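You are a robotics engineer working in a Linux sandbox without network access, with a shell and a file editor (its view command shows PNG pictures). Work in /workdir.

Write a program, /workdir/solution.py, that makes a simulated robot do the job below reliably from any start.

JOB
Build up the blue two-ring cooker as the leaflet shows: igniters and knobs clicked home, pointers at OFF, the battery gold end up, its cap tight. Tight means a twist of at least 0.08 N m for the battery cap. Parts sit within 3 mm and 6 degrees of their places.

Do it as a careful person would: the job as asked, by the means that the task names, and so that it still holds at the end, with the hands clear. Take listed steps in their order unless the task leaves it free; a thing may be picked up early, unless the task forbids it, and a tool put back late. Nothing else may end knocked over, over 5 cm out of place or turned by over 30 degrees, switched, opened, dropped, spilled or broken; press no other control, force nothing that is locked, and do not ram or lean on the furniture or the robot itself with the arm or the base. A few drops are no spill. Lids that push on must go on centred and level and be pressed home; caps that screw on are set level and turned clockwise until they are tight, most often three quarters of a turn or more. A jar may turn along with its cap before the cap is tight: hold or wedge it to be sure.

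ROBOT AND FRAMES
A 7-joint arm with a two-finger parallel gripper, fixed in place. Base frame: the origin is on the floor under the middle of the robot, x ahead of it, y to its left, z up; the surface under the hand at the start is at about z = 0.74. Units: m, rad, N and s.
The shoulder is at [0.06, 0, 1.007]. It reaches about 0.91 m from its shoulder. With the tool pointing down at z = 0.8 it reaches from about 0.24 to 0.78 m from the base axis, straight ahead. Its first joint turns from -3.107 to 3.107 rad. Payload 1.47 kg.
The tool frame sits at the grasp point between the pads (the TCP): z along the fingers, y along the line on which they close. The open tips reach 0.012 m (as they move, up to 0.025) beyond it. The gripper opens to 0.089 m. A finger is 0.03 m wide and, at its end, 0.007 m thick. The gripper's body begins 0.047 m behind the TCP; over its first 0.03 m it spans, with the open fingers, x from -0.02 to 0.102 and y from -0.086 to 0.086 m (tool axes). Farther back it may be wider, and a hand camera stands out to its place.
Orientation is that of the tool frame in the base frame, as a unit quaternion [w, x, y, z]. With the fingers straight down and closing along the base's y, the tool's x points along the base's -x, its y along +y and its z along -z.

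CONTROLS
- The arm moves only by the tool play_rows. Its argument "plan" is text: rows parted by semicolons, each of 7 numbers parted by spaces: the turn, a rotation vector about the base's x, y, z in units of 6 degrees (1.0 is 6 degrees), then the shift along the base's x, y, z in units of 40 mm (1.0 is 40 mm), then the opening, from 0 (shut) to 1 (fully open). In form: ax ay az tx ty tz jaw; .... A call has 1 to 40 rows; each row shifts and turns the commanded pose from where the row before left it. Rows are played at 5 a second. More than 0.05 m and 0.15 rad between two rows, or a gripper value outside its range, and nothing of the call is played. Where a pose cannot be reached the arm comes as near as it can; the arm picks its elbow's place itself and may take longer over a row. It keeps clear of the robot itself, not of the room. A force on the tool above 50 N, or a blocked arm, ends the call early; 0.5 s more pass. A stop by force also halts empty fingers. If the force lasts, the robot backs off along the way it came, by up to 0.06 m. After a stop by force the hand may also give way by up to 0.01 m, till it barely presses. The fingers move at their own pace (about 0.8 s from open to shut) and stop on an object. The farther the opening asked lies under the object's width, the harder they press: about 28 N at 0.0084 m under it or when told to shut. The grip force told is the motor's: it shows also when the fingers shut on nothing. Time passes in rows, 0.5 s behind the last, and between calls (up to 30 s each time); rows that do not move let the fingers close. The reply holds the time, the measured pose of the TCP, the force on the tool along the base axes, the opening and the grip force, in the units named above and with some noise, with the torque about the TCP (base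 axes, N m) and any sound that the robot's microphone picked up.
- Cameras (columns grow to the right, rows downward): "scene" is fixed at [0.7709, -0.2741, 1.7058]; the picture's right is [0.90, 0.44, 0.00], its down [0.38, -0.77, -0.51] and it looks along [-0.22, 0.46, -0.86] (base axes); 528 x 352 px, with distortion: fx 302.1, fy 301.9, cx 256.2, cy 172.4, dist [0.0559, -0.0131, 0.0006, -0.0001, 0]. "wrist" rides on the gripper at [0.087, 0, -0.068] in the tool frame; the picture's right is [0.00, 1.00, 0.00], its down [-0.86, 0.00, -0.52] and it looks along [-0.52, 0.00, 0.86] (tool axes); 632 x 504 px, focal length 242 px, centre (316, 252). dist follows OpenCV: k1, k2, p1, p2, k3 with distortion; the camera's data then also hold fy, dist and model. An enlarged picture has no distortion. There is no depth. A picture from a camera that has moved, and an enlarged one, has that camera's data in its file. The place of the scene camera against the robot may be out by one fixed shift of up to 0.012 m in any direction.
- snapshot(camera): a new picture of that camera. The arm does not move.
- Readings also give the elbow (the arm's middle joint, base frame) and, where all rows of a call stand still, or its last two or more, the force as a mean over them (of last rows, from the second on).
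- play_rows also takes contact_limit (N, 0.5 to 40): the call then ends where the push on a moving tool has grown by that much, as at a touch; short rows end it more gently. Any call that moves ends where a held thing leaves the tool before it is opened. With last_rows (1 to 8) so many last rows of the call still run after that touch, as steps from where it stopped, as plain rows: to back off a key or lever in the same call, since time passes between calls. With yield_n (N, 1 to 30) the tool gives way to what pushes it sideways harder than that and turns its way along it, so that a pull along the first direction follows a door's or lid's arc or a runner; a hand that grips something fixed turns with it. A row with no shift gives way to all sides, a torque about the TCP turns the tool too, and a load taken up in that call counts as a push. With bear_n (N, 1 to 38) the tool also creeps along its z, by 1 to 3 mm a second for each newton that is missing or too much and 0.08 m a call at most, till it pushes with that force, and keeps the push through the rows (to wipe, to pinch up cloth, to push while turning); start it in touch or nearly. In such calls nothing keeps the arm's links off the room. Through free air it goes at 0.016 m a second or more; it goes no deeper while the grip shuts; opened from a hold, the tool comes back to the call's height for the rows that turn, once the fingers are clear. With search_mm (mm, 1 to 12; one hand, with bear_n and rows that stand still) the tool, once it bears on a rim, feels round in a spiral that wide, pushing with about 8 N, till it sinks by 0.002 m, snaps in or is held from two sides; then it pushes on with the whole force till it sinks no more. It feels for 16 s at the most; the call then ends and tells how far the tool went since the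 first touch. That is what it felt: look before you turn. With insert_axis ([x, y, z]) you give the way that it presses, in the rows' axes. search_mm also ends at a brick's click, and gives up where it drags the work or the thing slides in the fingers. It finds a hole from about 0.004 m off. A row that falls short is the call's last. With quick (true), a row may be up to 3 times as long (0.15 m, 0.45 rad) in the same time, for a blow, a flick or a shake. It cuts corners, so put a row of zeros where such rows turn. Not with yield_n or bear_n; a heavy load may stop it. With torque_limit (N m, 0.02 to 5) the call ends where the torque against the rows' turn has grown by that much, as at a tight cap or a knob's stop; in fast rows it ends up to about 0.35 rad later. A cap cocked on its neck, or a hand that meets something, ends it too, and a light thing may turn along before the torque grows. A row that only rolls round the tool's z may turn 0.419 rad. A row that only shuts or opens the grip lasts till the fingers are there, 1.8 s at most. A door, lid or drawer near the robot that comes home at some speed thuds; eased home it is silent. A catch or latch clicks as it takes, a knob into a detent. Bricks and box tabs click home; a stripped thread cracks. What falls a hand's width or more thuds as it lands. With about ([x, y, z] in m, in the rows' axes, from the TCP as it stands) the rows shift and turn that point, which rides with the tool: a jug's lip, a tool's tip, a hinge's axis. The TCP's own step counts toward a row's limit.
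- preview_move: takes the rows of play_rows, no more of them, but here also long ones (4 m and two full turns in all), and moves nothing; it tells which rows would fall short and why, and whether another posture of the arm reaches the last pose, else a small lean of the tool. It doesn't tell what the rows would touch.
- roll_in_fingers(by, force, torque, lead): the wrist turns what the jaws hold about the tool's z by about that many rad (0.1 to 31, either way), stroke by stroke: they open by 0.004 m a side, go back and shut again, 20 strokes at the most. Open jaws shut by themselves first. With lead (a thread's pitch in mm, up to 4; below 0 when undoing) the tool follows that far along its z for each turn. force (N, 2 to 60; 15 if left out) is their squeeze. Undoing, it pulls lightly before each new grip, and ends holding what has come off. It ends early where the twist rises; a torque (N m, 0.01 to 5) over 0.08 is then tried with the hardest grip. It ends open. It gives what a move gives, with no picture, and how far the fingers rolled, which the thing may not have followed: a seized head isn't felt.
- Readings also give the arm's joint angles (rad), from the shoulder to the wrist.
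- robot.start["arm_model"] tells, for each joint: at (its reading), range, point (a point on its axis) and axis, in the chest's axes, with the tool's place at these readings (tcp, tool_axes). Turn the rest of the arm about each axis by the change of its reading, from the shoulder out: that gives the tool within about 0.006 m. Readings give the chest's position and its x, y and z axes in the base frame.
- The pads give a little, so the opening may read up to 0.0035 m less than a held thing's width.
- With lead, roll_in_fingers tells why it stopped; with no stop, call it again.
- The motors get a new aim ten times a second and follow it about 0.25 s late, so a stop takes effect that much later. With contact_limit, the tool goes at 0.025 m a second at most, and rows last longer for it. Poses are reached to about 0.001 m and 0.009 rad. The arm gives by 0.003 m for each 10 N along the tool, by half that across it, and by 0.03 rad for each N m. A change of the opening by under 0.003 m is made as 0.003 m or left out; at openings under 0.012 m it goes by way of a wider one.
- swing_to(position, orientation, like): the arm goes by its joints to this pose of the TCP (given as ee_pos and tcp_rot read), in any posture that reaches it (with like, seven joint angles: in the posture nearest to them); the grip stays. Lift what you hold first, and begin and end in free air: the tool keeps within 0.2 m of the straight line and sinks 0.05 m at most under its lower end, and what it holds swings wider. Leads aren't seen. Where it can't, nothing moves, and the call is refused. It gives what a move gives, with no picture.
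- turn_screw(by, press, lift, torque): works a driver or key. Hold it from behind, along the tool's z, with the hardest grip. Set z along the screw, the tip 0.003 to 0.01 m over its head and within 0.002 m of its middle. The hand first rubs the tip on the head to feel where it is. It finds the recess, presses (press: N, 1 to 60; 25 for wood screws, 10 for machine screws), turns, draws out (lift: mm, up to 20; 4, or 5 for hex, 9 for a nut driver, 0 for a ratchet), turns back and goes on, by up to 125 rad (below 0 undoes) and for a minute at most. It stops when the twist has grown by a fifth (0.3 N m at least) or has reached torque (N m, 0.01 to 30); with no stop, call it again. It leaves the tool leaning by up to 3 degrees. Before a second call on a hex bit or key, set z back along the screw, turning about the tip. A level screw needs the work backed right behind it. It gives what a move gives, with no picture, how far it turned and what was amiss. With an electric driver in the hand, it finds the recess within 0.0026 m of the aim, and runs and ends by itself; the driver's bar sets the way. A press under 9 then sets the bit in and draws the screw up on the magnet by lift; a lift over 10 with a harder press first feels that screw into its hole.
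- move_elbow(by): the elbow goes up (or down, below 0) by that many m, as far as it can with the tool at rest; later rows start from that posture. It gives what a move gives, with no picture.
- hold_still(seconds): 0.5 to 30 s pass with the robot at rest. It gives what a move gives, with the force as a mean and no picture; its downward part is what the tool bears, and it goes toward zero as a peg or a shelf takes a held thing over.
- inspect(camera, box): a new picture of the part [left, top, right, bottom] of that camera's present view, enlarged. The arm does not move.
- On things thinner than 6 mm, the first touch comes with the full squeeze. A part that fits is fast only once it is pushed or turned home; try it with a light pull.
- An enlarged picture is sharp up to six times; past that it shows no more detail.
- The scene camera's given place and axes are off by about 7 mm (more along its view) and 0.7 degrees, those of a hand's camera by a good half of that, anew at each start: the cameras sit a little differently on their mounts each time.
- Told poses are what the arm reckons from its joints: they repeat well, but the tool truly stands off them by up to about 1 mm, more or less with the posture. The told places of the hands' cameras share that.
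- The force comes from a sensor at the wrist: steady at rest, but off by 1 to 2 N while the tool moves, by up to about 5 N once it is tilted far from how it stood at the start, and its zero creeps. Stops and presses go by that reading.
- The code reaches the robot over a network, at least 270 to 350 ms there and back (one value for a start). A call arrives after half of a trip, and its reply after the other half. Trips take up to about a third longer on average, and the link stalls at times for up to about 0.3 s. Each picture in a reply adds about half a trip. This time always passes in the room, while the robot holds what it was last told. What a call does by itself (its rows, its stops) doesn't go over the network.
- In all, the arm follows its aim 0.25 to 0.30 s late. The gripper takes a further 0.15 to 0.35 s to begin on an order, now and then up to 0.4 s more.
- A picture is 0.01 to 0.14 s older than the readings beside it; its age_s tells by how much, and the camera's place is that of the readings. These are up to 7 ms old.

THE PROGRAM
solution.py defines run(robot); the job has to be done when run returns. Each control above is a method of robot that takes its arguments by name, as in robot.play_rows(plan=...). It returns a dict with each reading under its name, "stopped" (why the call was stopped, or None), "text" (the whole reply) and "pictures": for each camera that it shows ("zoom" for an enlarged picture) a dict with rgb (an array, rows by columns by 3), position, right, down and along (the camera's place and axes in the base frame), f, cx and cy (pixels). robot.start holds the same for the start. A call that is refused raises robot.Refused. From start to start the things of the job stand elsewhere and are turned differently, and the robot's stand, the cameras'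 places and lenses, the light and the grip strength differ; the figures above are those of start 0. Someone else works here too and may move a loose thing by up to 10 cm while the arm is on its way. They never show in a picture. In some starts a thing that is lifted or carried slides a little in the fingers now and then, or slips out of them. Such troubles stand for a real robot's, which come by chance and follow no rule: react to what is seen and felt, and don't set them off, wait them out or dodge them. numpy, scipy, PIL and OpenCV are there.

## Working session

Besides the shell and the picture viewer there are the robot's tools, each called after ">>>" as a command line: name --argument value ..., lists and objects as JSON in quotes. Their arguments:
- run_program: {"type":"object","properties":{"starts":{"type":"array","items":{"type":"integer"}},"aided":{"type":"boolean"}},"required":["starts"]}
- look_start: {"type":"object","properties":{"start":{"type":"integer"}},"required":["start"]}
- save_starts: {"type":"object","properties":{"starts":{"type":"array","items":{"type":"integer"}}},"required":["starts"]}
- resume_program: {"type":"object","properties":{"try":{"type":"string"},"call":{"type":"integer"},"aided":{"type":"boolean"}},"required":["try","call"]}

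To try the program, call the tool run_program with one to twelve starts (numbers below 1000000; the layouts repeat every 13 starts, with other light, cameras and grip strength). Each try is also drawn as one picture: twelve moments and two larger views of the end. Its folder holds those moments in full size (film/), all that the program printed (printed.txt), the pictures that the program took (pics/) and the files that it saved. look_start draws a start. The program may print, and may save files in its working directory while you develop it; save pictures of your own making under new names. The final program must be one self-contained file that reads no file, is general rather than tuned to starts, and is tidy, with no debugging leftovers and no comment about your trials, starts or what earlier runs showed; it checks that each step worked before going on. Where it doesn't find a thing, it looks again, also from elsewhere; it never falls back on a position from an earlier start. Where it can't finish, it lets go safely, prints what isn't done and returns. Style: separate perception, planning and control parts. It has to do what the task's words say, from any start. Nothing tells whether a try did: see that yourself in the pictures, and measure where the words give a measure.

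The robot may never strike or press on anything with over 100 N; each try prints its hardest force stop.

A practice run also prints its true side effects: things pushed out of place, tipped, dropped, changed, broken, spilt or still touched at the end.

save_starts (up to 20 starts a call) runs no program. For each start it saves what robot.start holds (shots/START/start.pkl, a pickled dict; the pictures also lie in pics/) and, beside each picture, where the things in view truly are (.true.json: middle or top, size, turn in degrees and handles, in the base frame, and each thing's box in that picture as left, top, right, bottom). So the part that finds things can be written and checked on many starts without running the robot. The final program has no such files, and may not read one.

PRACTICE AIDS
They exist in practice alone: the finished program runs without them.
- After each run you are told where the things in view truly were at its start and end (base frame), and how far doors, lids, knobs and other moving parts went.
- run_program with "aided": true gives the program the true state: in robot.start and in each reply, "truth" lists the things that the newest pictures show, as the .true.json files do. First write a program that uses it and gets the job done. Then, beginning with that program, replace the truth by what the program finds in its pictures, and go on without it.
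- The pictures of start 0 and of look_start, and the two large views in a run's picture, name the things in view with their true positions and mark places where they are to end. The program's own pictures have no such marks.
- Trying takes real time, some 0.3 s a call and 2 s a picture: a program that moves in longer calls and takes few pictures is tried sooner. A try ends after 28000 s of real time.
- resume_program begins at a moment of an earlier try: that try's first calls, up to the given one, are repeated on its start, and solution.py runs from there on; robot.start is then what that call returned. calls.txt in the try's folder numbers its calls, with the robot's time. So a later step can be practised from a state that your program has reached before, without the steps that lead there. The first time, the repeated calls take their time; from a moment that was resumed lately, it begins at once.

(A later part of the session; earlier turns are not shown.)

```bash
cd /workdir; cat src/12_kinds* src/14_terrain* src/15_kin* src/20_cam*
```

```text
def upright(yaws=(0,)):
    return list(turn(np.outer(yaws, Z)))


def leaning(angle, count, yaws=(0,), sweep=2 * np.pi):
    return [turn(level_direction(azimuth) * angle * DEG) @ rotation
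            for azimuth in around(count) * sweep / (2 * np.pi) for rotation in upright(yaws)]


def band(radius, heights, count=8):
    return np.array([radius * level_direction(azimuth) + Z * height
                     for height in heights for azimuth in around(count)]) * MM


@dataclass(eq=False)
class Kind:
    """One sort of part: what it looks like, how it may rest and how it can be held."""

    name: str
    shape: Shape
    rests: list                         # the rotations in which it is looked for
    patches: list                       # colours, each with points that have it
    handles: list
    alike: np.ndarray = field(default_factory=lambda: yawed(24))    # turns that make no difference to it
    count: int = 1
    stands: bool = True
    lies: bool = False
    showiest_height: float = 12 * MM

    @cached_property
    def grips(self):
        every = [Grips(self.shape, handle, rotation) for handle in self.handles for rotation in handle.rotations]
        return [grips for grips in every if len(grips.costs)]

    def middle(self, frame):
        return apply(frame, self.shape.middle)

    def resting(self, rotation, point):
        """Its pose with that rotation, standing on the level of the point with its middle over it."""
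        lowest = ((self.shape.sparse - self.shape.middle) @ rotation[2]).min()
        return pose(point - Z * lowest - rotation @ self.shape.middle, rotation)

    def squared(self, frame, cooker):
        """The same pose of a round part with its y level, and along the cooker's where it stands upright."""
        if len(self.alike) < 24:
            return frame
        axis = frame[:3, 2]
        x = unit(np.cross(np.cross(Z, axis) if abs(axis[2]) < 0.99 else cooker[:3, 1], axis))
        return pose(frame[:3, 3], np.c_[x, np.cross(axis, x), axis])


DISC_RESTS = upright() + leaning(12, 6) + leaning(24, 12) + leaning(36, 18)
KNOB_YAWS, SUPPORT_YAWS = around(20), around(22) / 4
EITHER_END_UP = np.concatenate([yawed(24), yawed(24) @ pose(Z * TUBE_SHAPE.height, turn(Y * np.pi))])


def crown_kind(name, radius):
    return Kind(name, crown_shape(radius), DISC_RESTS, [("pale", band(radius - 2.5, [18], 16))],
                [wall_handle(radius, 5.9, 18, 45)])


def burner_cap_kind(name, radius):
    return Kind(name, burner_cap_shape(radius), DISC_RESTS, [("dark", band(radius - 3, [13.5], 16))],
                [wall_handle(radius, 6, 12.35, 45)])


IGNITER = Kind("igniter", IGNITER_SHAPE, upright() + leaning(90, 36), [("pale", band(4.55, [11, 16, 21]))],
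               [wall_handle(4.55, 7.5, 24.7, 135), wall_handle(2.5, 0.8, 7.5, 135, cost=0.5), end_handle(25.7, 0.5)],
               count=2, stands=False, lies=True, showiest_height=5 * MM)
TUBE = Kind("mixing tube", TUBE_SHAPE, upright() + leaning(90, 18, sweep=np.pi),
            [("brass", np.r_[band(8.03, [4, 11, 18]), band(6.7, [0, 22.1])])],
            [wall_handle(8.03, 0, 22.1, 90, EITHER_END_UP), end_handle(22.1, 2.5)], EITHER_END_UP, count=2, lies=True)
CROWNS = (crown_kind("large crown", 29), crown_kind("small crown", 22))
BURNER_CAPS = (burner_cap_kind("large burner cap", 29), burner_cap_kind("small burner cap", 22))
SUPPORT = Kind("pan support", support_shape(), upright(SUPPORT_YAWS) + leaning(8.5, 8, SUPPORT_YAWS),
               [("dark", np.r_[band(70, [10], 20), band(45, [54.1], 4), band(62, [54.1], 4)])],
               [bar_handle(6, (34.6, 73.7), (43.2, 54.1), 60, yawed(4))], yawed(4), count=2)
BATTERY = Kind("battery", BATTERY_SHAPE, upright() + leaning(90, 40),
               [("green", band(7, [18, 24, 30])), ("brass", np.r_[band(7, [39, 45]), band(5, [48.8])])],
               [wall_handle(7, 0, 48.7, 120), end_handle(50.1, 1)], lies=True, showiest_height=25 * MM)
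BATTERY_CAP = Kind("battery cap", BATTERY_CAP_SHAPE, upright() + leaning(90, 30) + leaning(180, 1),
                   [("red", np.r_[band(14.6, [5, 12, 19]), band(11, [24.1])])],
                   [wall_handle(14.6, 0, 22.9, 135)], lies=True)
KNOB = Kind("knob", KNOB_SHAPE, upright(KNOB_YAWS) + leaning(27, 10, KNOB_YAWS) + leaning(39, 14, KNOB_YAWS),
            [("dark", np.r_[band(14, [7], 12), np.array([(x, 0, 22) for x in (-13, -9, -5)]) * MM]),
             ("white", np.array([(x, 0, 22) for x in (6, 9, 12)]) * MM)],
            [bar_handle(12, (-16.1, 16.1), (7, 22), 45, yawed(1))], yawed(1), count=2)
KINDS = (SUPPORT, *BURNER_CAPS, *CROWNS, BATTERY_CAP, KNOB, BATTERY, TUBE, IGNITER)


@dataclass(eq=False)
class Place:
    """A pose that a part is to be put in, and how the hand may hold it there."""

    frame: np.ndarray
    slack: float = 0.0                  # how far above the pose it may be let go
    slant: float = 90 * DEG             # how far the tool may lean
    on_axis: bool = False               # whether the tool must stand on the part's axis


@dataclass(eq=False)
class Step:
    """One line of the leaflet: a part, its seat in the cooker's frame, and what takes it there."""

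    name: str
    kind: Kind
    seat: Place
    fixture: tuple                      # the shape that takes the part, and its place
    depth: float                        # the part's way from its first touch of the fixture to its seat
    fastening: str = ""                 # "click" or "thread"
    proud: float = 0.0                  # how far it stands above its seat until it is fastened
    covers: "Step" = None               # the step whose part it hides

    def misfit(self, frame):
        """How far a part, in the cooker's frame, is beside and above the seat, and by what angle it is turned."""
        offset = self.kind.middle(frame) - self.kind.middle(self.seat.frame)
        angles = angle_between((frame @ self.kind.alike)[:, :3, 2], Z)
        if len(self.kind.alike) < 24:
            angles = np.maximum(angles, angle_between((frame @ self.kind.alike)[:, :3, 0], self.seat.frame[:3, 0]))
        return np.hypot(*offset[:2]), offset[2], angles.min()


def leaflet_steps():
    def seat(position, slack, slant, yaw=0, on_axis=False):
        return Place(pose(position, turn(Z * yaw * DEG)), slack * MM, slant * DEG, on_axis)

    sides = ("left", "right")
    crown_rise, cap_rise = Z * 6.1 * MM, Z * 18.1 * MM
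    igniters = [Step(f"{side} igniter", IGNITER, seat(at + Z * 0.4 * MM, 2, 50), (SOCKET_SHAPE, at), 7.6 * MM,
                     "click", 1.4 * MM) for side, at in zip(sides, SOCKETS)]
    tubes = [Step(f"{side} mixing tube", TUBE, seat(at, 2, 30), (cup, at), 8 * MM)
             for side, cup, at in zip(sides, CUP_SHAPES, BURNERS)]
    crowns = [Step(kind.name, kind, seat(at + crown_rise, 0, 45), (cup, at), 16 * MM, covers=tube)
              for kind, cup, at, tube in zip(CROWNS, CUP_SHAPES, BURNERS, tubes)]
    caps = [Step(kind.name, kind, seat(at + cap_rise, 2, 45), (crown.kind.shape, at + crown_rise), 6 * MM, covers=crown)
            for kind, at, crown in zip(BURNER_CAPS, BURNERS, crowns)]
    supports = [Step(f"{side} pan support", SUPPORT, seat(np.r_[at[:2], PLATE_LEVEL], 0, 60, 45),
                     (cap.kind.shape, at + cap_rise), 4 * MM) for side, at, cap in zip(sides, BURNERS, caps)]
    battery = Step("battery", BATTERY, seat(WELL - Z * 24 * MM, 12, 45), (WELL_SHAPE, WELL), 36 * MM)
    battery_cap = Step("battery cap", BATTERY_CAP, seat(WELL + Z * 6.2 * MM, 0, 3, on_axis=True), (WELL_SHAPE, WELL),
                       5.8 * MM, "thread", 3.8 * MM, covers=battery)
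    knobs = [Step(f"{side} knob", KNOB, seat(at + Z * 0.8 * MM, 0, 30, 90), (SPINDLE_SHAPE, at), 11.2 * MM,
                  "click", 1.3 * MM) for side, at in zip(sides, SPINDLES)]
    return [*igniters, *tubes, *crowns, *caps, *supports, battery, battery_cap, *knobs]
class Terrain:
    """A map of the heights of all that stands on the table, drawn in the cooker's frame."""

    CORNER = np.array([-0.8, -0.5])
    CELLS = (1600, 1100)
    SIGHT_STEPS = np.geomspace(1.5 * MM, 0.13, 26)

    def __init__(self, cooker, things=()):
        self.cooker, self.to_cooker = cooker, inverse(cooker)
        self.ground = np.full(self.CELLS, TABLE_LEVEL, np.float32)
        for outline, level in ((BOARD_OUTLINE, BOARD_LEVEL), (BODY_OUTLINE, 0), (PLATE_OUTLINE, PLATE_LEVEL)):
            self.ground[self._block(outline)] = level
        heights = self.ground.copy()
        for outline, level in KEEP_OUT:
            heights[self._block(outline)] = level
        self.things = list(things)
        clouds = [shape.cloud + at for shape, at in FIXTURES]
        points = np.vstack(clouds + [apply(self.to_cooker @ frame, shape.cloud) for shape, frame in things])
        np.maximum.at(heights, self._cells(points), points[:, 2].astype(np.float32))
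        self._widened = {0: cv2.morphologyEx(heights, cv2.MORPH_CLOSE, np.ones((3, 3)))}

    def _cells(self, points):
        cells = np.clip(((points[..., :2] - self.CORNER) / MM + 0.5).astype(int), 0, np.array(self.CELLS) - 1)
        return cells[..., 0], cells[..., 1]

    def _block(self, outline):
        return tuple(slice(first, last + 1) for first, last in self._cells(outline))

    def on_ground(self, places):
        """The points on the table, the board or the cooker at these places of the cooker's frame."""
        return apply(self.cooker, np.c_[places, self.ground[self._cells(places)]])

    def is_over_cooker(self, point):
        return self.ground[self._cells(apply(self.to_cooker, point))] > BOARD_LEVEL / 2

    def levels_near(self, point, distance):
        """The heights on which a thing near the point may rest."""
        place = apply(self.to_cooker, point)[:2]
        levels = np.unique(self.ground[self._block(np.array([place - distance, place + distance]))])
        levels = levels[(levels > BOARD_LEVEL / 2) == self.is_over_cooker(point)]
        if levels[-1] > PLATE_LEVEL / 2:
            levels = np.r_[levels, BURNERS[0, 2]]
        return levels + self.cooker[2, 3]

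    def _heights(self, spread):
        if spread not in self._widened:
            kernel = round_kernel(spread) if spread < 8 else np.ones((2 * spread + 1, 2 * spread + 1), np.uint8)
            self._widened[spread] = cv2.dilate(self._widened[0], kernel)
        return self._widened[spread]

    def clearance(self, points, spread=0):
        """How high the points stand over all that lies within `spread` millimetres of them."""
        points = apply(self.to_cooker, points)
        return points[..., 2] - self._heights(spread)[self._cells(points)]

    def room(self, tools, points, spread):
        """The least clearance of points that ride on the tool, for each of the tool's poses."""
        return self.clearance(carried(tools, points), spread).min(1)

    def shifted_room(self, points, shifts, spread):
        """The least clearance of the points, for each shift of them all."""
        points, shifts = apply(self.to_cooker, points), shifts @ self.cooker[:3, :3]
        places = np.ravel_multi_index(self._cells(points), self.CELLS)
        steps = np.round(shifts[:, :2] / MM).astype(int) @ [self.CELLS[1], 1]
        heights = self._heights(spread).take(places + steps[:, None], mode="clip")
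        return (np.float32(points[:, 2]) - heights).min(1) + shifts[:, 2]

    def hides(self, eyes, points, spread=0):
        """Whether something stands between the eyes and the points."""
        sight = points[..., None, :] + unit(eyes - points)[:, None] * self.SIGHT_STEPS[:, None]
        return (self.clearance(sight, spread) < -0.5 * MM).any(1)

    def bare_spots(self):
        """Points on the board and the cooker, and how far the bare flat ground reaches round each."""
        bare = (self._heights(1) - self.ground < 0.5 * MM) & (self.ground > TABLE_LEVEL + MM)
        bare &= self.ground == cv2.erode(self.ground, np.ones((3, 3)))
        radii = cv2.distanceTransform(np.uint8(bare), cv2.DIST_L2, 5) * MM
        places = grid(*[spaced(low, high, 8 * MM) for low, high in BOARD_OUTLINE.T])
        return self.on_ground(places), radii[self._cells(places)]


class Kinematics:
    """The arm as a chain of turning joints. Its methods take many postures or poses at once."""

    JOINT_MARGIN = 0.12

    def __init__(self, start):
        model = start["arm_model"]
        chest = pose(start["chest position"], np.transpose(start["chest axes"]))
        self.rest = np.array(model["at"])
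        self.low, self.high = np.transpose(model["range"]) + [[self.JOINT_MARGIN], [-self.JOINT_MARGIN]]
        self.points = apply(chest, model["point"])
        self.axes = unit(np.array(model["axis"]) @ chest[:3, :3].T)
        self.tool = chest @ pose(model["tcp"], turn(turn_vector(np.transpose(model["tool_axes"]))))
        self.shoulder = self.points[0]
        self._twists = np.zeros((7, 4, 4))
        self._twists[:, :3, :3] = np.cross(np.eye(3), self.axes[:, None])
        self._twists[:, :3, 3] = np.cross(self.points, self.axes)

    def forward(self, joints):
        """The tool's poses, and a point and the direction of each joint's axis."""
        angles = (joints - self.rest)[:, :, None, None]
        links = np.eye(4) + np.sin(angles) * self._twists + (1 - np.cos(angles)) * (self._twists @ self._twists)
        for index in range(1, 7):
            links[:, index] = links[:, index - 1] @ links[:, index]
        points = (links[..., :3, :3] @ self.points[..., None])[..., 0] + links[..., :3, 3]
        return links[:, -1] @ self.tool, points, (links[..., :3, :3] @ self.axes[..., None])[..., 0]

    def solve(self, tools, seeds=None):
        """Postures with the elbow up for the tool's poses, and whether each reaches its pose."""
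        joints = self._seeds(tools) if seeds is None else np.tile(seeds, (len(tools) // len(np.atleast_2d(seeds)), 1))
        for step in range(26):
            reached, points, axes = self.forward(joints)
            twist = turn_vector(tools[:, :3, :3] @ reached[:, :3, :3].transpose(0, 2, 1))
            error = np.c_[tools[:, :3, 3] - reached[:, :3, 3], 0.3 * twist]
            slopes = np.concatenate([np.cross(axes, reached[:, None, :3, 3] - points), 0.3 * axes], 2)
            drift = -joints * [0, 0, 0.3, 0, 0.08, 0, 0] * (step < 18)
            wanted = error - np.einsum("nj,njk->nk", drift, slopes)
            damped = slopes.transpose(0, 2, 1) @ slopes + 3e-4 * np.eye(6)
            change = drift + (slopes @ np.linalg.solve(damped, wanted[..., None]))[..., 0]
            joints = joints + change / np.maximum(1, abs(change).max(1, keepdims=True) / 0.5)
            joints[:, 6] = (joints[:, 6] + np.pi) % (2 * np.pi) - np.pi
            joints[:, :6] = np.clip(joints[:, :6], self.low[:6], self.high[:6])
        return joints, (np.linalg.norm(error, axis=1) < 0.5 * MM) & (abs(joints[:, 6]) < self.high[6])

    def _seeds(self, tools):
        wrists = tools[:, :3, 3] - 0.25 * tools[:, :3, 2] - self.shoulder
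        joints = np.tile([0, 0.3, 0, 1.5, 0, 1.2, 0], (len(tools), 1))
        joints[:, 0] = np.arctan2(wrists[:, 1], wrists[:, 0])
        relative = self.forward(joints)[0][:, :3, :3].transpose(0, 2, 1) @ tools[:, :3, :3]
        roll = np.arctan2(relative[:, 1, 0] - relative[:, 0, 1], relative[:, 0, 0] + relative[:, 1, 1])
        joints[:, 6] = roll * np.sign(self.axes[6] @ self.tool[:3, 2])
        return joints

    @staticmethod
    def strain(joints):
        """How awkward postures are: stretched, leaning back, with a straight or twisted wrist, or near a stop."""
        excess = [abs(joints[:, 2]) - 0.5, -0.45 - joints[:, 1], joints[:, 3] - 2.45, 0.45 - joints[:, 3],
                  abs(joints[:, 4]) - 1.3, 0.45 - abs(joints[:, 5]), joints[:, 5] - 2.5, abs(joints[:, 6]) - 2.6]
        return 2 * np.maximum(0, excess).sum(0)


# ======================================================================================
# Perception: pictures, the cooker's place and the camera's mount
# ======================================================================================

def ramp(values, low, high):
    return np.clip((values - low) / (high - low), 0, 1)


def find_edges(image, faintest=0.004):
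    """Per pixel: how surely a sharp edge runs there, times 1 and times the cosine and sine of its doubled angle."""
    smooth = cv2.GaussianBlur(np.log(image.astype(np.float32) + 45), (0, 0), 0.8)
    across, down = (cv2.Sobel(smooth, cv2.CV_32F, *order, scale=1 / 8) for order in ((1, 0), (0, 1)))
    cosine, sine = (across ** 2 - down ** 2).mean(2), (2 * across * down).mean(2)
    size = np.sqrt(np.hypot(cosine, sine)) + 1e-6
    sharp = np.maximum(0, size - 0.8 * cv2.GaussianBlur(size, (0, 0), 2.5))
    noise = max(faintest, 1.6 * float(np.median(size)))
    strength = sharp ** 2 / (sharp ** 2 + noise ** 2) * (size / cv2.dilate(size, np.ones((3, 3)))) ** 2
    return np.dstack([strength, strength * cosine / size ** 2, strength * sine / size ** 2])


class View:
    """A picture with the pose of its camera; `correction` is the error of the camera's mount."""

    def __init__(self, picture, correction=None, mount=None, gap=Hand.OPEN):
        self.rgb, self.gap = picture["rgb"], gap
        self.focal, self.centre = picture["f"], np.array([picture["cx"], picture["cy"]]) - 0.5
        if picture.get("dist") is not None:
            lens = np.array([[self.focal, 0, self.centre[0]], [0, self.focal, self.centre[1]], [0, 0, 1]])
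            self.rgb = cv2.undistort(self.rgb, lens, np.array(picture["dist"], float))
        axes = np.transpose([picture["right"], picture["down"], picture["along"]])
        self.told = pose(picture["position"], turn(turn_vector(axes)))
        self.camera = self.told if correction is None else self.told @ correction
        self.tool = None if mount is None else self.told @ inverse(mount)
        self.size = np.array(self.rgb.shape[1::-1])

    @property
    def eye(self):
        return self.camera[:3, 3]

    def project(self, points):
        seen = (points - self.eye) @ self.camera[:3, :3]
        return self.focal * seen[..., :2] / np.maximum(seen[..., 2:], 0.01) + self.centre

    def rays(self, pixels):
        slopes = (np.asarray(pixels) - self.centre) / self.focal
        return np.concatenate([slopes, np.ones_like(slopes[..., :1])], -1) @ self.camera[:3, :3].T

    def on_level(self, pixels, height):
        rays = self.rays(pixels)
        return self.eye + rays * (height - self.eye[2]) / np.minimum(rays[..., 2:], -1e-3)

    def pixel_size(self, point):
        return (point - self.eye) @ self.camera[:3, 2] / self.focal

    def holds(self, pixels, border=2):
        return ((pixels >= border) & (pixels < self.size - 1 - border)).all(-1)

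    def shows(self, points):
        """Which of the points are in the picture and not behind the hand."""
        to_tool = inverse(self.tool)
        behind = Hand.hides(apply(to_tool, self.eye), apply(to_tool, points), self.gap, 0.6 * MM)
        return self.holds(self.project(points)) & ~behind

    def covered_by(self, solids, clouds, margin):
        """A mask of the pixels near convex solids, given by their corners, and near clouds of points."""
        mask = np.zeros(self.size[::-1], np.uint8)
        for corners in solids:
            cv2.fillConvexPoly(mask, cv2.convexHull(self.project(corners).astype(np.int32)), 1)
        for cloud in clouds:
            pixels = self.project(cloud)
            mask[*np.round(pixels[self.holds(pixels, 0)]).astype(int).T[::-1]] = 1
        return cv2.dilate(mask, round_kernel(min(round(margin / self.table_pixel), 20))) > 0

    @cached_property
    def table_pixel(self):
        return self.pixel_size(self.on_level(self.size / 2, TABLE_HEIGHT))

    @cached_property
    def colours(self):
        """How well each pixel fits each of the parts' colours, from 0 to 1, in the light of its surroundings."""
        image = cv2.GaussianBlur(self.rgb, (0, 0), 0.8)
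        window = 2 * int(np.clip(0.06 / self.table_pixel / 8, 4, 40)) + 1
        small = cv2.resize(image, None, fx=1 / 8, fy=1 / 8, interpolation=cv2.INTER_AREA)
        small = cv2.medianBlur(cv2.copyMakeBorder(small, *[window] * 4, cv2.BORDER_REFLECT), window)
        surroundings = cv2.resize(small[window:-window, window:-window], tuple(self.size))
        levels = np.log(image.astype(np.float32) + 20)
        relative = levels - np.log(surroundings.astype(np.float32) + 20)
        reddish, yellowish = levels[..., 0] - levels[..., 1], levels[..., 1] - levels[..., 2]
        cooler, lighter = relative[..., 2] - relative[..., 0], relative.mean(2)
        grey = ramp(reddish, 0.24, 0.14) * ramp(yellowish, 0.24, 0.14) * ramp(yellowish, -0.5, -0.3)
        return {"red": ramp(reddish, 0.3, 0.45) * ramp(yellowish, 0.4, 0.25),
                "brass": ramp(yellowish, 0.27, 0.45) * ramp(reddish, 0.02, 0.12),
                "green": ramp(yellowish - reddish, 0.12, 0.26) * ramp(reddish, 0.14, 0.06),
                "dark": grey * ramp(lighter, -0.25, -0.55),
                "pale": grey * np.maximum(ramp(cooler, 0.02, 0.14) * ramp(lighter, -0.5, -0.25), ramp(lighter, 0.4, 0.7)),
                "white": grey * ramp(lighter, -0.15, 0.15)}

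    @cached_property
    def strong_edges(self):
        return find_edges(self.rgb, 0.015)

    def detail(self, mask):
        """How much edge runs in several directions near each pixel; a straight edge counts for little."""
        edges = cv2.GaussianBlur(self.strong_edges * mask[..., None], (0, 0), min(6 * MM / self.table_pixel, 25))
        return edges[..., 0] - 0.85 * np.hypot(edges[..., 1], edges[..., 2])


def blue_mask(rgb):
    red, green, blue = rgb.astype(np.float32).transpose(2, 0, 1)
    return (blue > 1.45 * red + 12) & (blue > 1.12 * green)


def blue_spot(view):
    """Where the largest blue patch of a picture lies at the cooker's height, or None."""
    mask = cv2.morphologyEx(blue_mask(view.rgb).astype(np.uint8), cv2.MORPH_OPEN, np.ones((3, 3)))
    count, labels = cv2.connectedComponents(mask)
    best, best_size = None, 60
    for label in range(1, count):
        points = view.on_level(np.argwhere(labels == label)[:, ::-1], TABLE_HEIGHT - TABLE_LEVEL)
        spot = np.median(points, axis=0)
        if len(points) > best_size and 0.2 < np.hypot(*spot[:2]) < 1.0:
            best, best_size = spot, len(points)
    return best


def white_dots(view, height):
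    """The pixels of round white spots on blue, and their diameters if they lie at that height."""
    red = view.rgb[..., 0].astype(np.float32)
    reach = int(np.clip(9 * MM / view.pixel_size(view.on_level(view.size / 2, height)), 4, 60))
    window = np.ones((2 * reach + 1, 2 * reach + 1), np.uint8)
    contrast = red - cv2.morphologyEx(cv2.GaussianBlur(red, (0, 0), 1), cv2.MORPH_OPEN, window)
    mask = (contrast > np.maximum(20, 0.5 * cv2.dilate(contrast, np.ones((7, 7))))).astype(np.uint8)
    bluish = view.rgb[..., 2] > 1.15 * red
    pixels, diameters = [], []
    for contour in cv2.findContours(mask, cv2.RETR_LIST, cv2.CHAIN_APPROX_NONE)[0]:
        rim = contour[:, 0].astype(float)
        if len(rim) < 10 or not view.holds(rim, 6).all():
            continue
        on_panel = view.on_level(rim, height)
        radii = np.linalg.norm(on_panel - on_panel.mean(0), axis=1)
        diameter = 2 * radii.mean() + view.pixel_size(on_panel[0])
        if not 3.5 * MM < diameter < 12 * MM or radii.std() > 0.13 * radii.mean():
            continue
        inside = cv2.drawContours(np.zeros_like(mask), [contour], -1, 1, -1)
        near = cv2.dilate(inside, round_kernel(2)) > 0
        ring = (cv2.dilate(inside, round_kernel(5)) > 0) & ~near
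        if mask[inside > 0].mean() < 0.95 or bluish[ring].mean() < 0.7:
            continue
        dark, light = np.median(red[ring]), np.median(red[inside > 0])
        weights = np.clip(2 * (red[near] - dark) / max(light - dark, 1) - 0.5, 0, 1)
        pixels.append(np.average(np.argwhere(near)[:, ::-1], axis=0, weights=weights + 1e-9))
        diameters.append(diameter)
    return np.reshape(pixels, (-1, 2)), np.array(diameters)


def cooker_from_dots(view):
    """The cooker's rough pose from the two large and two small dots on its panel, or None."""
    height = TABLE_HEIGHT - TABLE_LEVEL
    pixels, diameters = white_dots(view, height)
    points = view.on_level(pixels, height)
    span = PANEL_DOTS[2] - PANEL_DOTS[0]
    best, best_error = None, 5 * MM
    for left, right in grid(*[np.flatnonzero(diameters > 7 * MM)] * 2):
        scale = np.linalg.norm(points[right] - points[left]) / np.linalg.norm(span)
        if abs(scale - 1) > 0.12:
            continue
        rotation = shortest_turn(span, points[right] - points[left])
        expected = points[left] + scale * (PANEL_DOTS - PANEL_DOTS[0]) @ rotation.T
        error = np.linalg.norm(expected[:, None] - points, axis=2).min(1).max()
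        if error < best_error and rotation[2, 2] > 0:
            first_dot = view.eye + (points[left] - view.eye) / scale
            best, best_error = pose(first_dot - rotation @ PANEL_DOTS[0], rotation), error
    return best


def sighted_dots(view, cooker, tolerance):
    """The panel's dots that a picture shows near their expected places, as (told camera, dot, ray) triples."""
    pixels, diameters = white_dots(view, cooker[2, 3])
    points = view.on_level(pixels, cooker[2, 3])
    sightings = []
    for index, dot in enumerate(PANEL_DOTS):
        misses = np.linalg.norm(points - apply(cooker, dot), axis=1) + ((diameters > 7 * MM) == index % 2)
        if len(misses) and misses.min() < tolerance:
            sightings.append((view.told, dot, np.append((pixels[misses.argmin()] - view.centre) / view.focal, 1)))
    return sightings


def adjust_cooker(sightings, cooker, correction, mount_spread):
    """Fits the cooker's pose and the mount's error to the sightings; also gives how far each one is missed."""
    cameras, dots, rays = (np.array(column) for column in zip(*sightings))

    def unpack(values):
        return shifted(cooker @ pose(rotation=turn(Z * values[3])), values[:3]), correction @ nudge(values[4:])

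    def misses(values):
        frame, error = unpack(values)
        true = cameras @ error
        seen = np.einsum("ni,nij->nj", apply(frame, dots) - true[:, :3, 3], true[:, :3, :3])
        return seen[:, :2] - rays[:, :2] * seen[:, 2:]

    def residuals(values):
        return np.r_[misses(values).ravel() / (0.15 * MM), values[4:7] / mount_spread, values[7:] / (2 * mount_spread)]

    fit = least_squares(residuals, np.zeros(10), loss="soft_l1", f_scale=2, x_scale=MM)
    return *unpack(fit.x), np.linalg.norm(misses(fit.x), axis=1)
```

```bash
cd /workdir; cat src/22_match* src/30_space*
```

```text
# ======================================================================================
# Perception: matching shapes to pictures
# ======================================================================================

FREE = np.array([10 * MM] * 3 + [0.3] * 3)


class Cutout:
    """A view's surroundings of a point, at a scale that suits a shape, with the edges in them."""

    BINS = 12

    def __init__(self, view, point, reach, shape):
        self.view = view
        native = view.pixel_size(point)
        self.pixel = max(min(shape.size / 170, 0.6 * MM), 0.8 * native)
        self.scale = native / self.pixel
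        half = int(1.1 * (reach + shape.size / 2) / self.pixel) + 8
        self.origin = view.project(point) - half / self.scale
        self.side = 2 * half + 1
        self.edges = find_edges(self.resampled(view.rgb))

    def resampled(self, image):
        image = cv2.GaussianBlur(image.astype(np.float32), (0, 0), max(0.3, 0.45 / self.scale))
        warp = np.c_[np.eye(2) * self.scale, -self.origin * self.scale]
        return cv2.warpAffine(image, warp, (self.side, self.side), borderMode=cv2.BORDER_REPLICATE)

    def project(self, points):
        return (self.view.project(points) - self.origin) * self.scale

    def outline(self, shape, frame, step, terrain):
        """The shape's visible edges: their points in space, their pixels and their normals in the picture.

        With a terrain, those that it or the hand hides are left out.
        """
        points, tangents = shape.outline(apply(inverse(frame), self.view.eye), step)
        points, tangents = apply(frame, points), tangents @ frame[:3, :3].T
        if terrain is not None:
            seen = self.view.shows(points) & ~terrain.hides(self.view.eye, points)
            points, tangents = points[seen], tangents[seen]
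        pixels = self.project(points)
        along = unit(self.project(points + 0.1 * MM * tangents) - pixels)
        return points, pixels, along[:, ::-1] * [1, -1]

    def responses(self, pixels, normals, offsets):
        """How surely an edge with each normal lies at each offset along that normal."""
        spots = (pixels[:, None] + normals[:, None] * offsets[:, None]).astype(np.float32)
        strength, cosine, sine = cv2.remap(self.edges, spots, None, cv2.INTER_LINEAR).transpose(2, 0, 1)
        agreement = cosine * (normals[:, :1] ** 2 - normals[:, 1:] ** 2) + sine * 2 * normals[:, :1] * normals[:, 1:]
        return strength * np.maximum(0, agreement / (strength + 1e-6)) ** 4

    def coarse_edges(self, factor):
        """Maps, smaller by the factor, of how surely an edge of each direction runs nearby."""
        strength, cosine, sine = self.edges.transpose(2, 0, 1)
        maps = []
        for angle in around(self.BINS):
            agreement = np.maximum(0, (cosine * np.cos(angle) + sine * np.sin(angle)) / (strength + 1e-6))
            response = cv2.GaussianBlur((strength * agreement ** 3).astype(np.float32), (0, 0), 0.7)
            spread = cv2.GaussianBlur(cv2.dilate(response, round_kernel(factor // 2 + 1)), (0, 0), 0.6 * factor)
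            maps.append(spread[::factor, ::factor])
        return np.array(maps)


def visible_patches(kind, frame, eye):
    """The colours of a part that face the eye, each with its points in space."""
    own_eye = apply(inverse(frame), eye)
    return [(colour, apply(frame, points[kind.shape.shows(own_eye, points)])) for colour, points in kind.patches]


def rough_poses(kind, cutouts, point, reach, levels, rests):
    """For each rotation, the best pose in which the part rests on one of the levels near the point; best first."""
    shape = kind.shape
    cell = min(shape.size / 45, 2.2 * MM)
    across = np.arange(-reach, reach + cell / 2, cell)
    offsets = grid(across, across, np.array(levels) - levels[0])
    layers = []
    for cutout in cutouts:
        factor = max(1, round(cell / cutout.pixel))
        colours = [cv2.blur(cutout.resampled(cutout.view.colours[colour]), (factor, factor))[::factor, ::factor]
                   for colour, _ in kind.patches]
        layers.append((cutout, factor, np.array([*cutout.coarse_edges(factor), *colours])))
    found = []
    for rotation in rests:
        middle = np.r_[point[:2], levels[0] - ((shape.sparse - shape.middle) @ rotation[2]).min()]
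        frame = pose(middle - rotation @ shape.middle, rotation)
        total = 0
        for cutout, factor, maps in layers:
            _, pixels, normals = cutout.outline(shape, frame, 2 * cell, None)
            layer = np.round(np.arctan2(normals[:, 1], normals[:, 0]) / np.pi * cutout.BINS).astype(int) % cutout.BINS
            weights = np.full(len(layer), 1 / len(layer))
            for index, (_, points) in enumerate(visible_patches(kind, frame, cutout.view.eye)):
                pixels, layer = np.r_[pixels, cutout.project(points)], np.r_[layer, [cutout.BINS + index] * len(points)]
                weights = np.r_[weights, np.full(len(points), 0.25 / len(kind.patches) / max(1, len(points)))]
            shifts = np.round((cutout.project(middle + offsets) - cutout.project(middle)) / factor).astype(int)
            low = shifts.min(0)
            windows = sliding_window_view(maps, np.ptp(shifts, axis=0)[::-1] + 1, axis=(1, 2))
            corners = np.clip(np.round(pixels / factor).astype(int) + low, 0, np.array(windows.shape[2:0:-1]) - 1)
            scores = np.tensordot(weights.astype(np.float32), windows[layer.astype(int), *corners.T[::-1]], 1)
            total = total + scores[*(shifts - low).T[::-1]]
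        found.append((total.max(), shifted(frame, offsets[total.argmax()])))
    return [frame for _, frame in sorted(found, key=lambda entry: -entry[0])]


def refine(shape, frame, cutouts, terrain, spread=FREE, capture=None, axes=np.eye(3)):
    """Draws the shape's outline onto the edges of all pictures; gives its pose and each picture's own shift.

    `spread` tells how far the part may shift along and turn about each of the axes. Several pictures never
    agree exactly, so each may also shift and grow a little by itself.
    """
    finest = 1.1 * max(cutout.pixel for cutout in cutouts)
    capture = capture or max(min(shape.size / 30, 3 * MM), 1.5 * finest)
    slack = np.array([0.35 * MM, 0.35 * MM, 0.01]) * (1 if len(cutouts) > 1 else 1e-3)
    stiffness = 1 / np.r_[spread, np.tile(slack, len(cutouts))] ** 2
    state = np.zeros(len(stiffness))
    for width in np.r_[np.geomspace(capture, finest, 9), finest, finest]:
        normal, pull = np.diag(stiffness), -stiffness * state
        for index, cutout in enumerate(cutouts):
            points, pixels, normals = cutout.outline(shape, frame, shape.size / 50, terrain)
            if len(points) == 0:
                continue
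            own = slice(6 + 3 * index, 9 + 3 * index)
            slopes = np.zeros((len(points), len(state)))
            for axis in range(3):
                moved = cutout.project(points + 0.1 * MM * axes[:, axis]) - pixels
                slopes[:, axis] = np.sum(moved * normals, axis=1) * cutout.pixel / (0.1 * MM)
            slopes[:, 3:6] = np.cross((points - apply(frame, shape.middle)) @ axes, slopes[:, :3])
            slopes[:, own] = np.c_[normals, np.sum((pixels - pixels.mean(0)) * normals, axis=1) * cutout.pixel]
            pixels = pixels + normals * (slopes[:, own] @ state[own])[:, None] / cutout.pixel
            offsets = np.linspace(-2.5, 2.5, int(7 * width / cutout.pixel) + 2) * width
            weights = cutout.responses(pixels, normals, offsets / cutout.pixel) * np.exp(-0.5 * (offsets / width) ** 2)
            misses = 1.4 * weights @ offsets / (weights.sum(1) + 1e-6)
            trust = 100 * weights.max(1) / len(points) / width ** 2
            normal, pull = normal + slopes.T @ (slopes * trust[:, None]), pull + slopes.T @ (trust * misses)
        step = np.linalg.solve(normal, pull)
        state += step
        pivot = pose(apply(frame, shape.middle), axes)
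        frame = pivot @ nudge(step) @ inverse(pivot) @ frame
    return frame, state[6:].reshape(-1, 3)[:, :2]


@dataclass
class Match:
    """A part's pose, with the shares of its outline and of its colours that the pictures bear out."""

    frame: np.ndarray
    edges: float
    colours: float

    @property
    def score(self):
        return self.edges * (0.5 + min(self.colours, 0.6))

    @property
    def convincing(self):
        return self.edges > 0.44 and self.colours > 0.25


def rate(kind, frame, cutouts, shifts, terrain):
    shape, offsets = kind.shape, np.linspace(-1.5, 1.5, 7)
    found, visible, whole, colours = 0, 0, 0, {colour: [] for colour, _ in kind.patches}
    for cutout, shift in zip(cutouts, shifts):
        view = cutout.view
        points, pixels, normals = cutout.outline(shape, frame, shape.size / 70, None)
        weights = np.where(shape.on_silhouette(*(apply(inverse(frame), p) for p in (view.eye, points))), 1, 0.4)
        bearings = (normals @ [1, 1j]) ** 2
        lengthwise = np.real(bearings * np.conj(np.average(bearings, weights=weights)))
        weights *= np.maximum(0.2, 1 - 1.3 * lengthwise)  # any straight edge would pass for a long side
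        whole += weights.sum()
        weights *= view.shows(points) & ~terrain.hides(view.eye, points)
        near = cutout.responses(pixels + shift / cutout.pixel, normals, offsets) * np.exp(-0.12 * offsets ** 2)
        found, visible = found + near.max(1) @ weights, visible + weights.sum()
        for colour, points in visible_patches(kind, frame, view.eye):
            pixels = view.project(points[view.shows(points) & ~terrain.hides(view.eye, points)])
            colours[colour] += list(view.colours[colour][*np.round(pixels).astype(int).T[::-1]])
    if "pale" in colours and terrain.is_over_cooker(kind.middle(frame)):
        colours["pale"] = []  # the steel top is just as pale
    shares = [np.mean(values) if values else 0.4 for values in colours.values()]
    return Match(frame, found / max(visible, 0.35 * whole), np.mean(shares))


def best_match(kind, frames, cutouts, terrain, spread=FREE, capture=None, axes=np.eye(3)):
    fits = [refine(kind.shape, frame, cutouts, terrain, spread, capture, axes) for frame in frames]
    return max((rate(kind, frame, cutouts, shifts, terrain) for frame, shifts in fits), key=lambda match: match.score)


def locate(kind, views, point, reach, terrain, hints=()):
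    """The pose of a part of that kind, near the point or one of the hinted poses, that fits the pictures best."""
    cutouts = [Cutout(view, point, reach, kind.shape) for view in views]
    levels = terrain.levels_near(point, reach + kind.shape.size / 2)
    frames = rough_poses(kind, cutouts, point, reach, levels, kind.rests)[:5]
    return best_match(kind, [*hints, *frames], cutouts, terrain)


def locate_held(kind, frame, view, terrain):
    """The pose of a part that is expected at `frame` in the fingers, where it may have slid or tipped."""
    axes = view.tool[:3, :3]
    cutouts = [Cutout(view, kind.middle(frame), 12 * MM, kind.shape)]
    firm = best_match(kind, [frame], cutouts, terrain, np.r_[np.array([1.5, 0.5, 1.5]) * MM, 0.01, 0.02, 0.01], axes=axes)
    pinch = view.tool @ pose(Z * (Hand.reach(view.gap) - 6 * MM))
    frames = [pinch @ pose(Z * slide * MM, turn(Y * tip * DEG)) @ inverse(pinch) @ frame
              for tip in (0, -4, 4, -9, 9, -16, 16) for slide in (0, 3, 7)]
    loose = best_match(kind, frames, cutouts, terrain, np.r_[np.array([3, 0.7, 3]) * MM, 0.015, 0.06, 0.015], axes=axes)
    return loose if loose.edges > firm.edges + 0.06 else firm


class Behind:
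    """Stands in for a terrain where a held part may hide things as well."""

    def __init__(self, terrain, shape, frame):
        self.terrain, self.shape, self.to_shape = terrain, shape, inverse(frame)

    def hides(self, eye, points):
        eye_there, points_there = apply(self.to_shape, eye), apply(self.to_shape, points)
        sight = points_there[:, None] + unit(eye_there - points_there)[:, None] * spaced(0, 0.1, 1.5 * MM)[:, None]
        return self.terrain.hides(eye, points) | self.shape.contains(sight).any(1)


def likely_spots(kind, views, terrain, area, on_cooker):
    """Where the pictures show the colour and the busy edges of a part that is not known yet; likeliest first."""
    cell = 2 * MM
    axes = [np.arange(low, high, cell) for low, high in area.T]
    points = terrain.on_ground(grid(*axes)).reshape(len(axes[0]), len(axes[1]), 3) + Z * kind.showiest_height
    radius = round(kind.shape.radius / cell)
    inner = ring_kernel(radius - 4 if kind is SUPPORT else 0, radius + 1)
    outer = ring_kernel(radius + 3, radius + 8)
    body = [] if on_cooker else [apply(terrain.cooker, grid(*BODY_OUTLINE.T, [BOARD_LEVEL, 0]))]
    parts = [apply(frame, shape.cloud) for shape, frame in terrain.things]
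    fixtures = [apply(terrain.cooker, shape.sparse + at) for shape, at in FIXTURES if shape is not DISC_SHAPE]
    total, weight = np.zeros(points.shape[:2]), np.zeros(points.shape[:2])
    for view in views:
        fingers = [apply(view.tool, grid(*box.T)) for box in Hand.finger_boxes(view.gap)[[0, 1, 4, 5]]]
        free = ~view.covered_by(fingers + body, parts, 3 * MM)
        layers = [free, free * sum(view.colours[colour] for colour, _ in kind.patches if colour != "white"),
                  view.detail(free & ~view.covered_by([], fixtures, 2.5 * MM))]
        pixels = view.project(points).astype(np.float32)
        seen, colour, detail = cv2.split(cv2.remap(cv2.blur(np.float32(np.dstack(layers)), (3, 3)), pixels, None,
                                                   cv2.INTER_LINEAR))
        standing_out = cv2.filter2D(colour, -1, inner) - cv2.filter2D(colour, -1, outer)
        seen = cv2.filter2D(seen, -1, inner) ** 2
        total += seen * (np.maximum(standing_out, 0) + 0.15) * (cv2.filter2D(detail, -1, inner) + 0.003)
        weight += seen
    likeness = np.float32(total / (weight + 0.5))
    peaks = (likeness == cv2.dilate(likeness, round_kernel(max(8, radius // 2)))) & (likeness > 0.001)
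    peaks[:, 0] = False
    peaks &= terrain.clearance(points) > -25 * MM
    return points[peaks][np.argsort(-likeness[peaks])]


def find_parts(kind, count, views, terrain, area, on_cooker=False, ruled_out=()):
    """Up to `count` matches of that kind in the area of the cooker's frame, best first."""
    matches = []
    spots = [spot for spot in likely_spots(kind, views, terrain, area, on_cooker)
             if all(np.linalg.norm((spot - other)[:2]) > 12 * MM for other in ruled_out)]
    for spot in spots[:6 + 2 * count]:
        good = [view for view in views if view.shows(spot[None])[0] and not terrain.hides(view.eye, spot[None])[0]]
        good.sort(key=lambda view: np.abs(view.project(spot) / view.size - 0.5).max())
        if good and all(np.linalg.norm((spot - kind.middle(other.frame))[:2]) > kind.shape.radius for other in matches):
            matches.append(locate(kind, good[:2], spot, 6 * MM + 0.3 * kind.shape.height, terrain))
            matches.sort(key=lambda match: -match.score)
            if len(matches) >= count and matches[count - 1].score > 0.6:
                break
    return matches


# ======================================================================================
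# Planning: free space, ways through it and places to look from
# ======================================================================================

class Space:
    """Tells where the arm can go, and by which way."""

    COLUMN_RADIUS = 0.115
    LINK_RADIUS = 0.06
    TRAVEL_ROOM = 0.02
    LOOKOUT_RINGS = ((88, 1), (75, 8), (62, 12), (50, 16), (38, 16))

    def __init__(self, kinematics, terrain):
        self.kinematics, self.terrain = kinematics, terrain

    def postures(self, tools, gap=Hand.OPEN):
        """A posture for each pose and its cost, which is infinite where the arm can't go or would hit something."""
        joints, reached = self.kinematics.solve(tools)
        points = self.kinematics.forward(joints)[1]
        links = np.stack([points[:, 5], (2 * points[:, 5] + points[:, 3]) / 3, carried(tools, -0.24 * Z[None])[:, 0]], 1)
        reached &= self.terrain.clearance(links, 55).min(1) > self.LINK_RADIUS
        hand = carried(tools, Hand.body_points(gap)[::7]) - self.kinematics.shoulder
        reached &= np.hypot(hand[..., 0], hand[..., 1]).min(1) > self.COLUMN_RADIUS
        reached &= joints[:, 1] > -0.75
        return joints, np.where(reached, self.kinematics.strain(joints), np.inf)

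    def way(self, start, joints, goal, goal_joints, riders):
        """Poses from start to goal that turn the wrist the right way round and lift the riders over the terrain."""
        count = int(max(np.linalg.norm(goal[:3, 3] - start[:3, 3]) / 0.03, abs(goal_joints - joints).max() / 0.1)) + 2
        path = self.kinematics.forward(np.linspace(joints, goal_joints, count))[0]
        line = np.linspace(start[:3, 3], goal[:3, 3], count)
        outward = (line - self.kinematics.shoulder) * [1, 1, 0]
        radii = np.linalg.norm(outward, axis=1)
        least = np.minimum(np.linspace(radii[0], radii[-1], count), 0.45)
        path[:, :3, 3] = line + unit(outward) * np.maximum(0, least - radii)[:, None]
        path[0], path[-1] = start, goal
        lift = np.maximum(0, self.TRAVEL_ROOM - self.terrain.room(path, riders, 20))
        lift = np.max([lift, np.r_[lift[1:], 0], np.r_[0, lift[:-1]]], axis=0)
        heights = path[:, 2, 3] + lift
        path[:, 2, 3] = np.minimum(np.maximum.accumulate(heights), np.maximum.accumulate(heights[::-1])[::-1])
        return [*path, goal]

    def lookouts(self, point, distance, mount, joints, wish, heading):
        """Poses and postures that have the point in the free part of the picture, best first.

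        `wish` gives a cost for each direction from the point to the camera; the tool's x is drawn to `heading`.
        """
        directions = np.array([direction_at(azimuth, rise * DEG) for rise, count in self.LOOKOUT_RINGS
                               for azimuth in around(count)])
        costs = wish(directions)
        aim = mount[:3, :3] @ unit(np.array([0, -0.3, 1]))
        tools, tool_costs = [], []
        for index in np.argsort(costs)[:28]:
            upright = shortest_turn(-Z, -directions[index]) @ FINGERS_DOWN @ shortest_turn(aim, Z)
            for rotation in turn(np.outer(around(10), directions[index])) @ upright:
                tools.append(pose(point + distance * directions[index] - rotation @ mount[:3, 3], rotation))
                tool_costs.append(costs[index])
        tools = np.array(tools)
        postures, strain = self.postures(tools)
        free = self.terrain.room(tools, Hand.outer_points(Hand.OPEN), 20) > self.TRAVEL_ROOM
        total = strain + tool_costs + 0.06 * abs(postures - joints).sum(1) - tools[:, :3, 0] @ heading
        total[~free] = np.inf
        return [(tools[index], postures[index]) for index in np.argsort(total)[:12] if np.isfinite(total[index])]
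```

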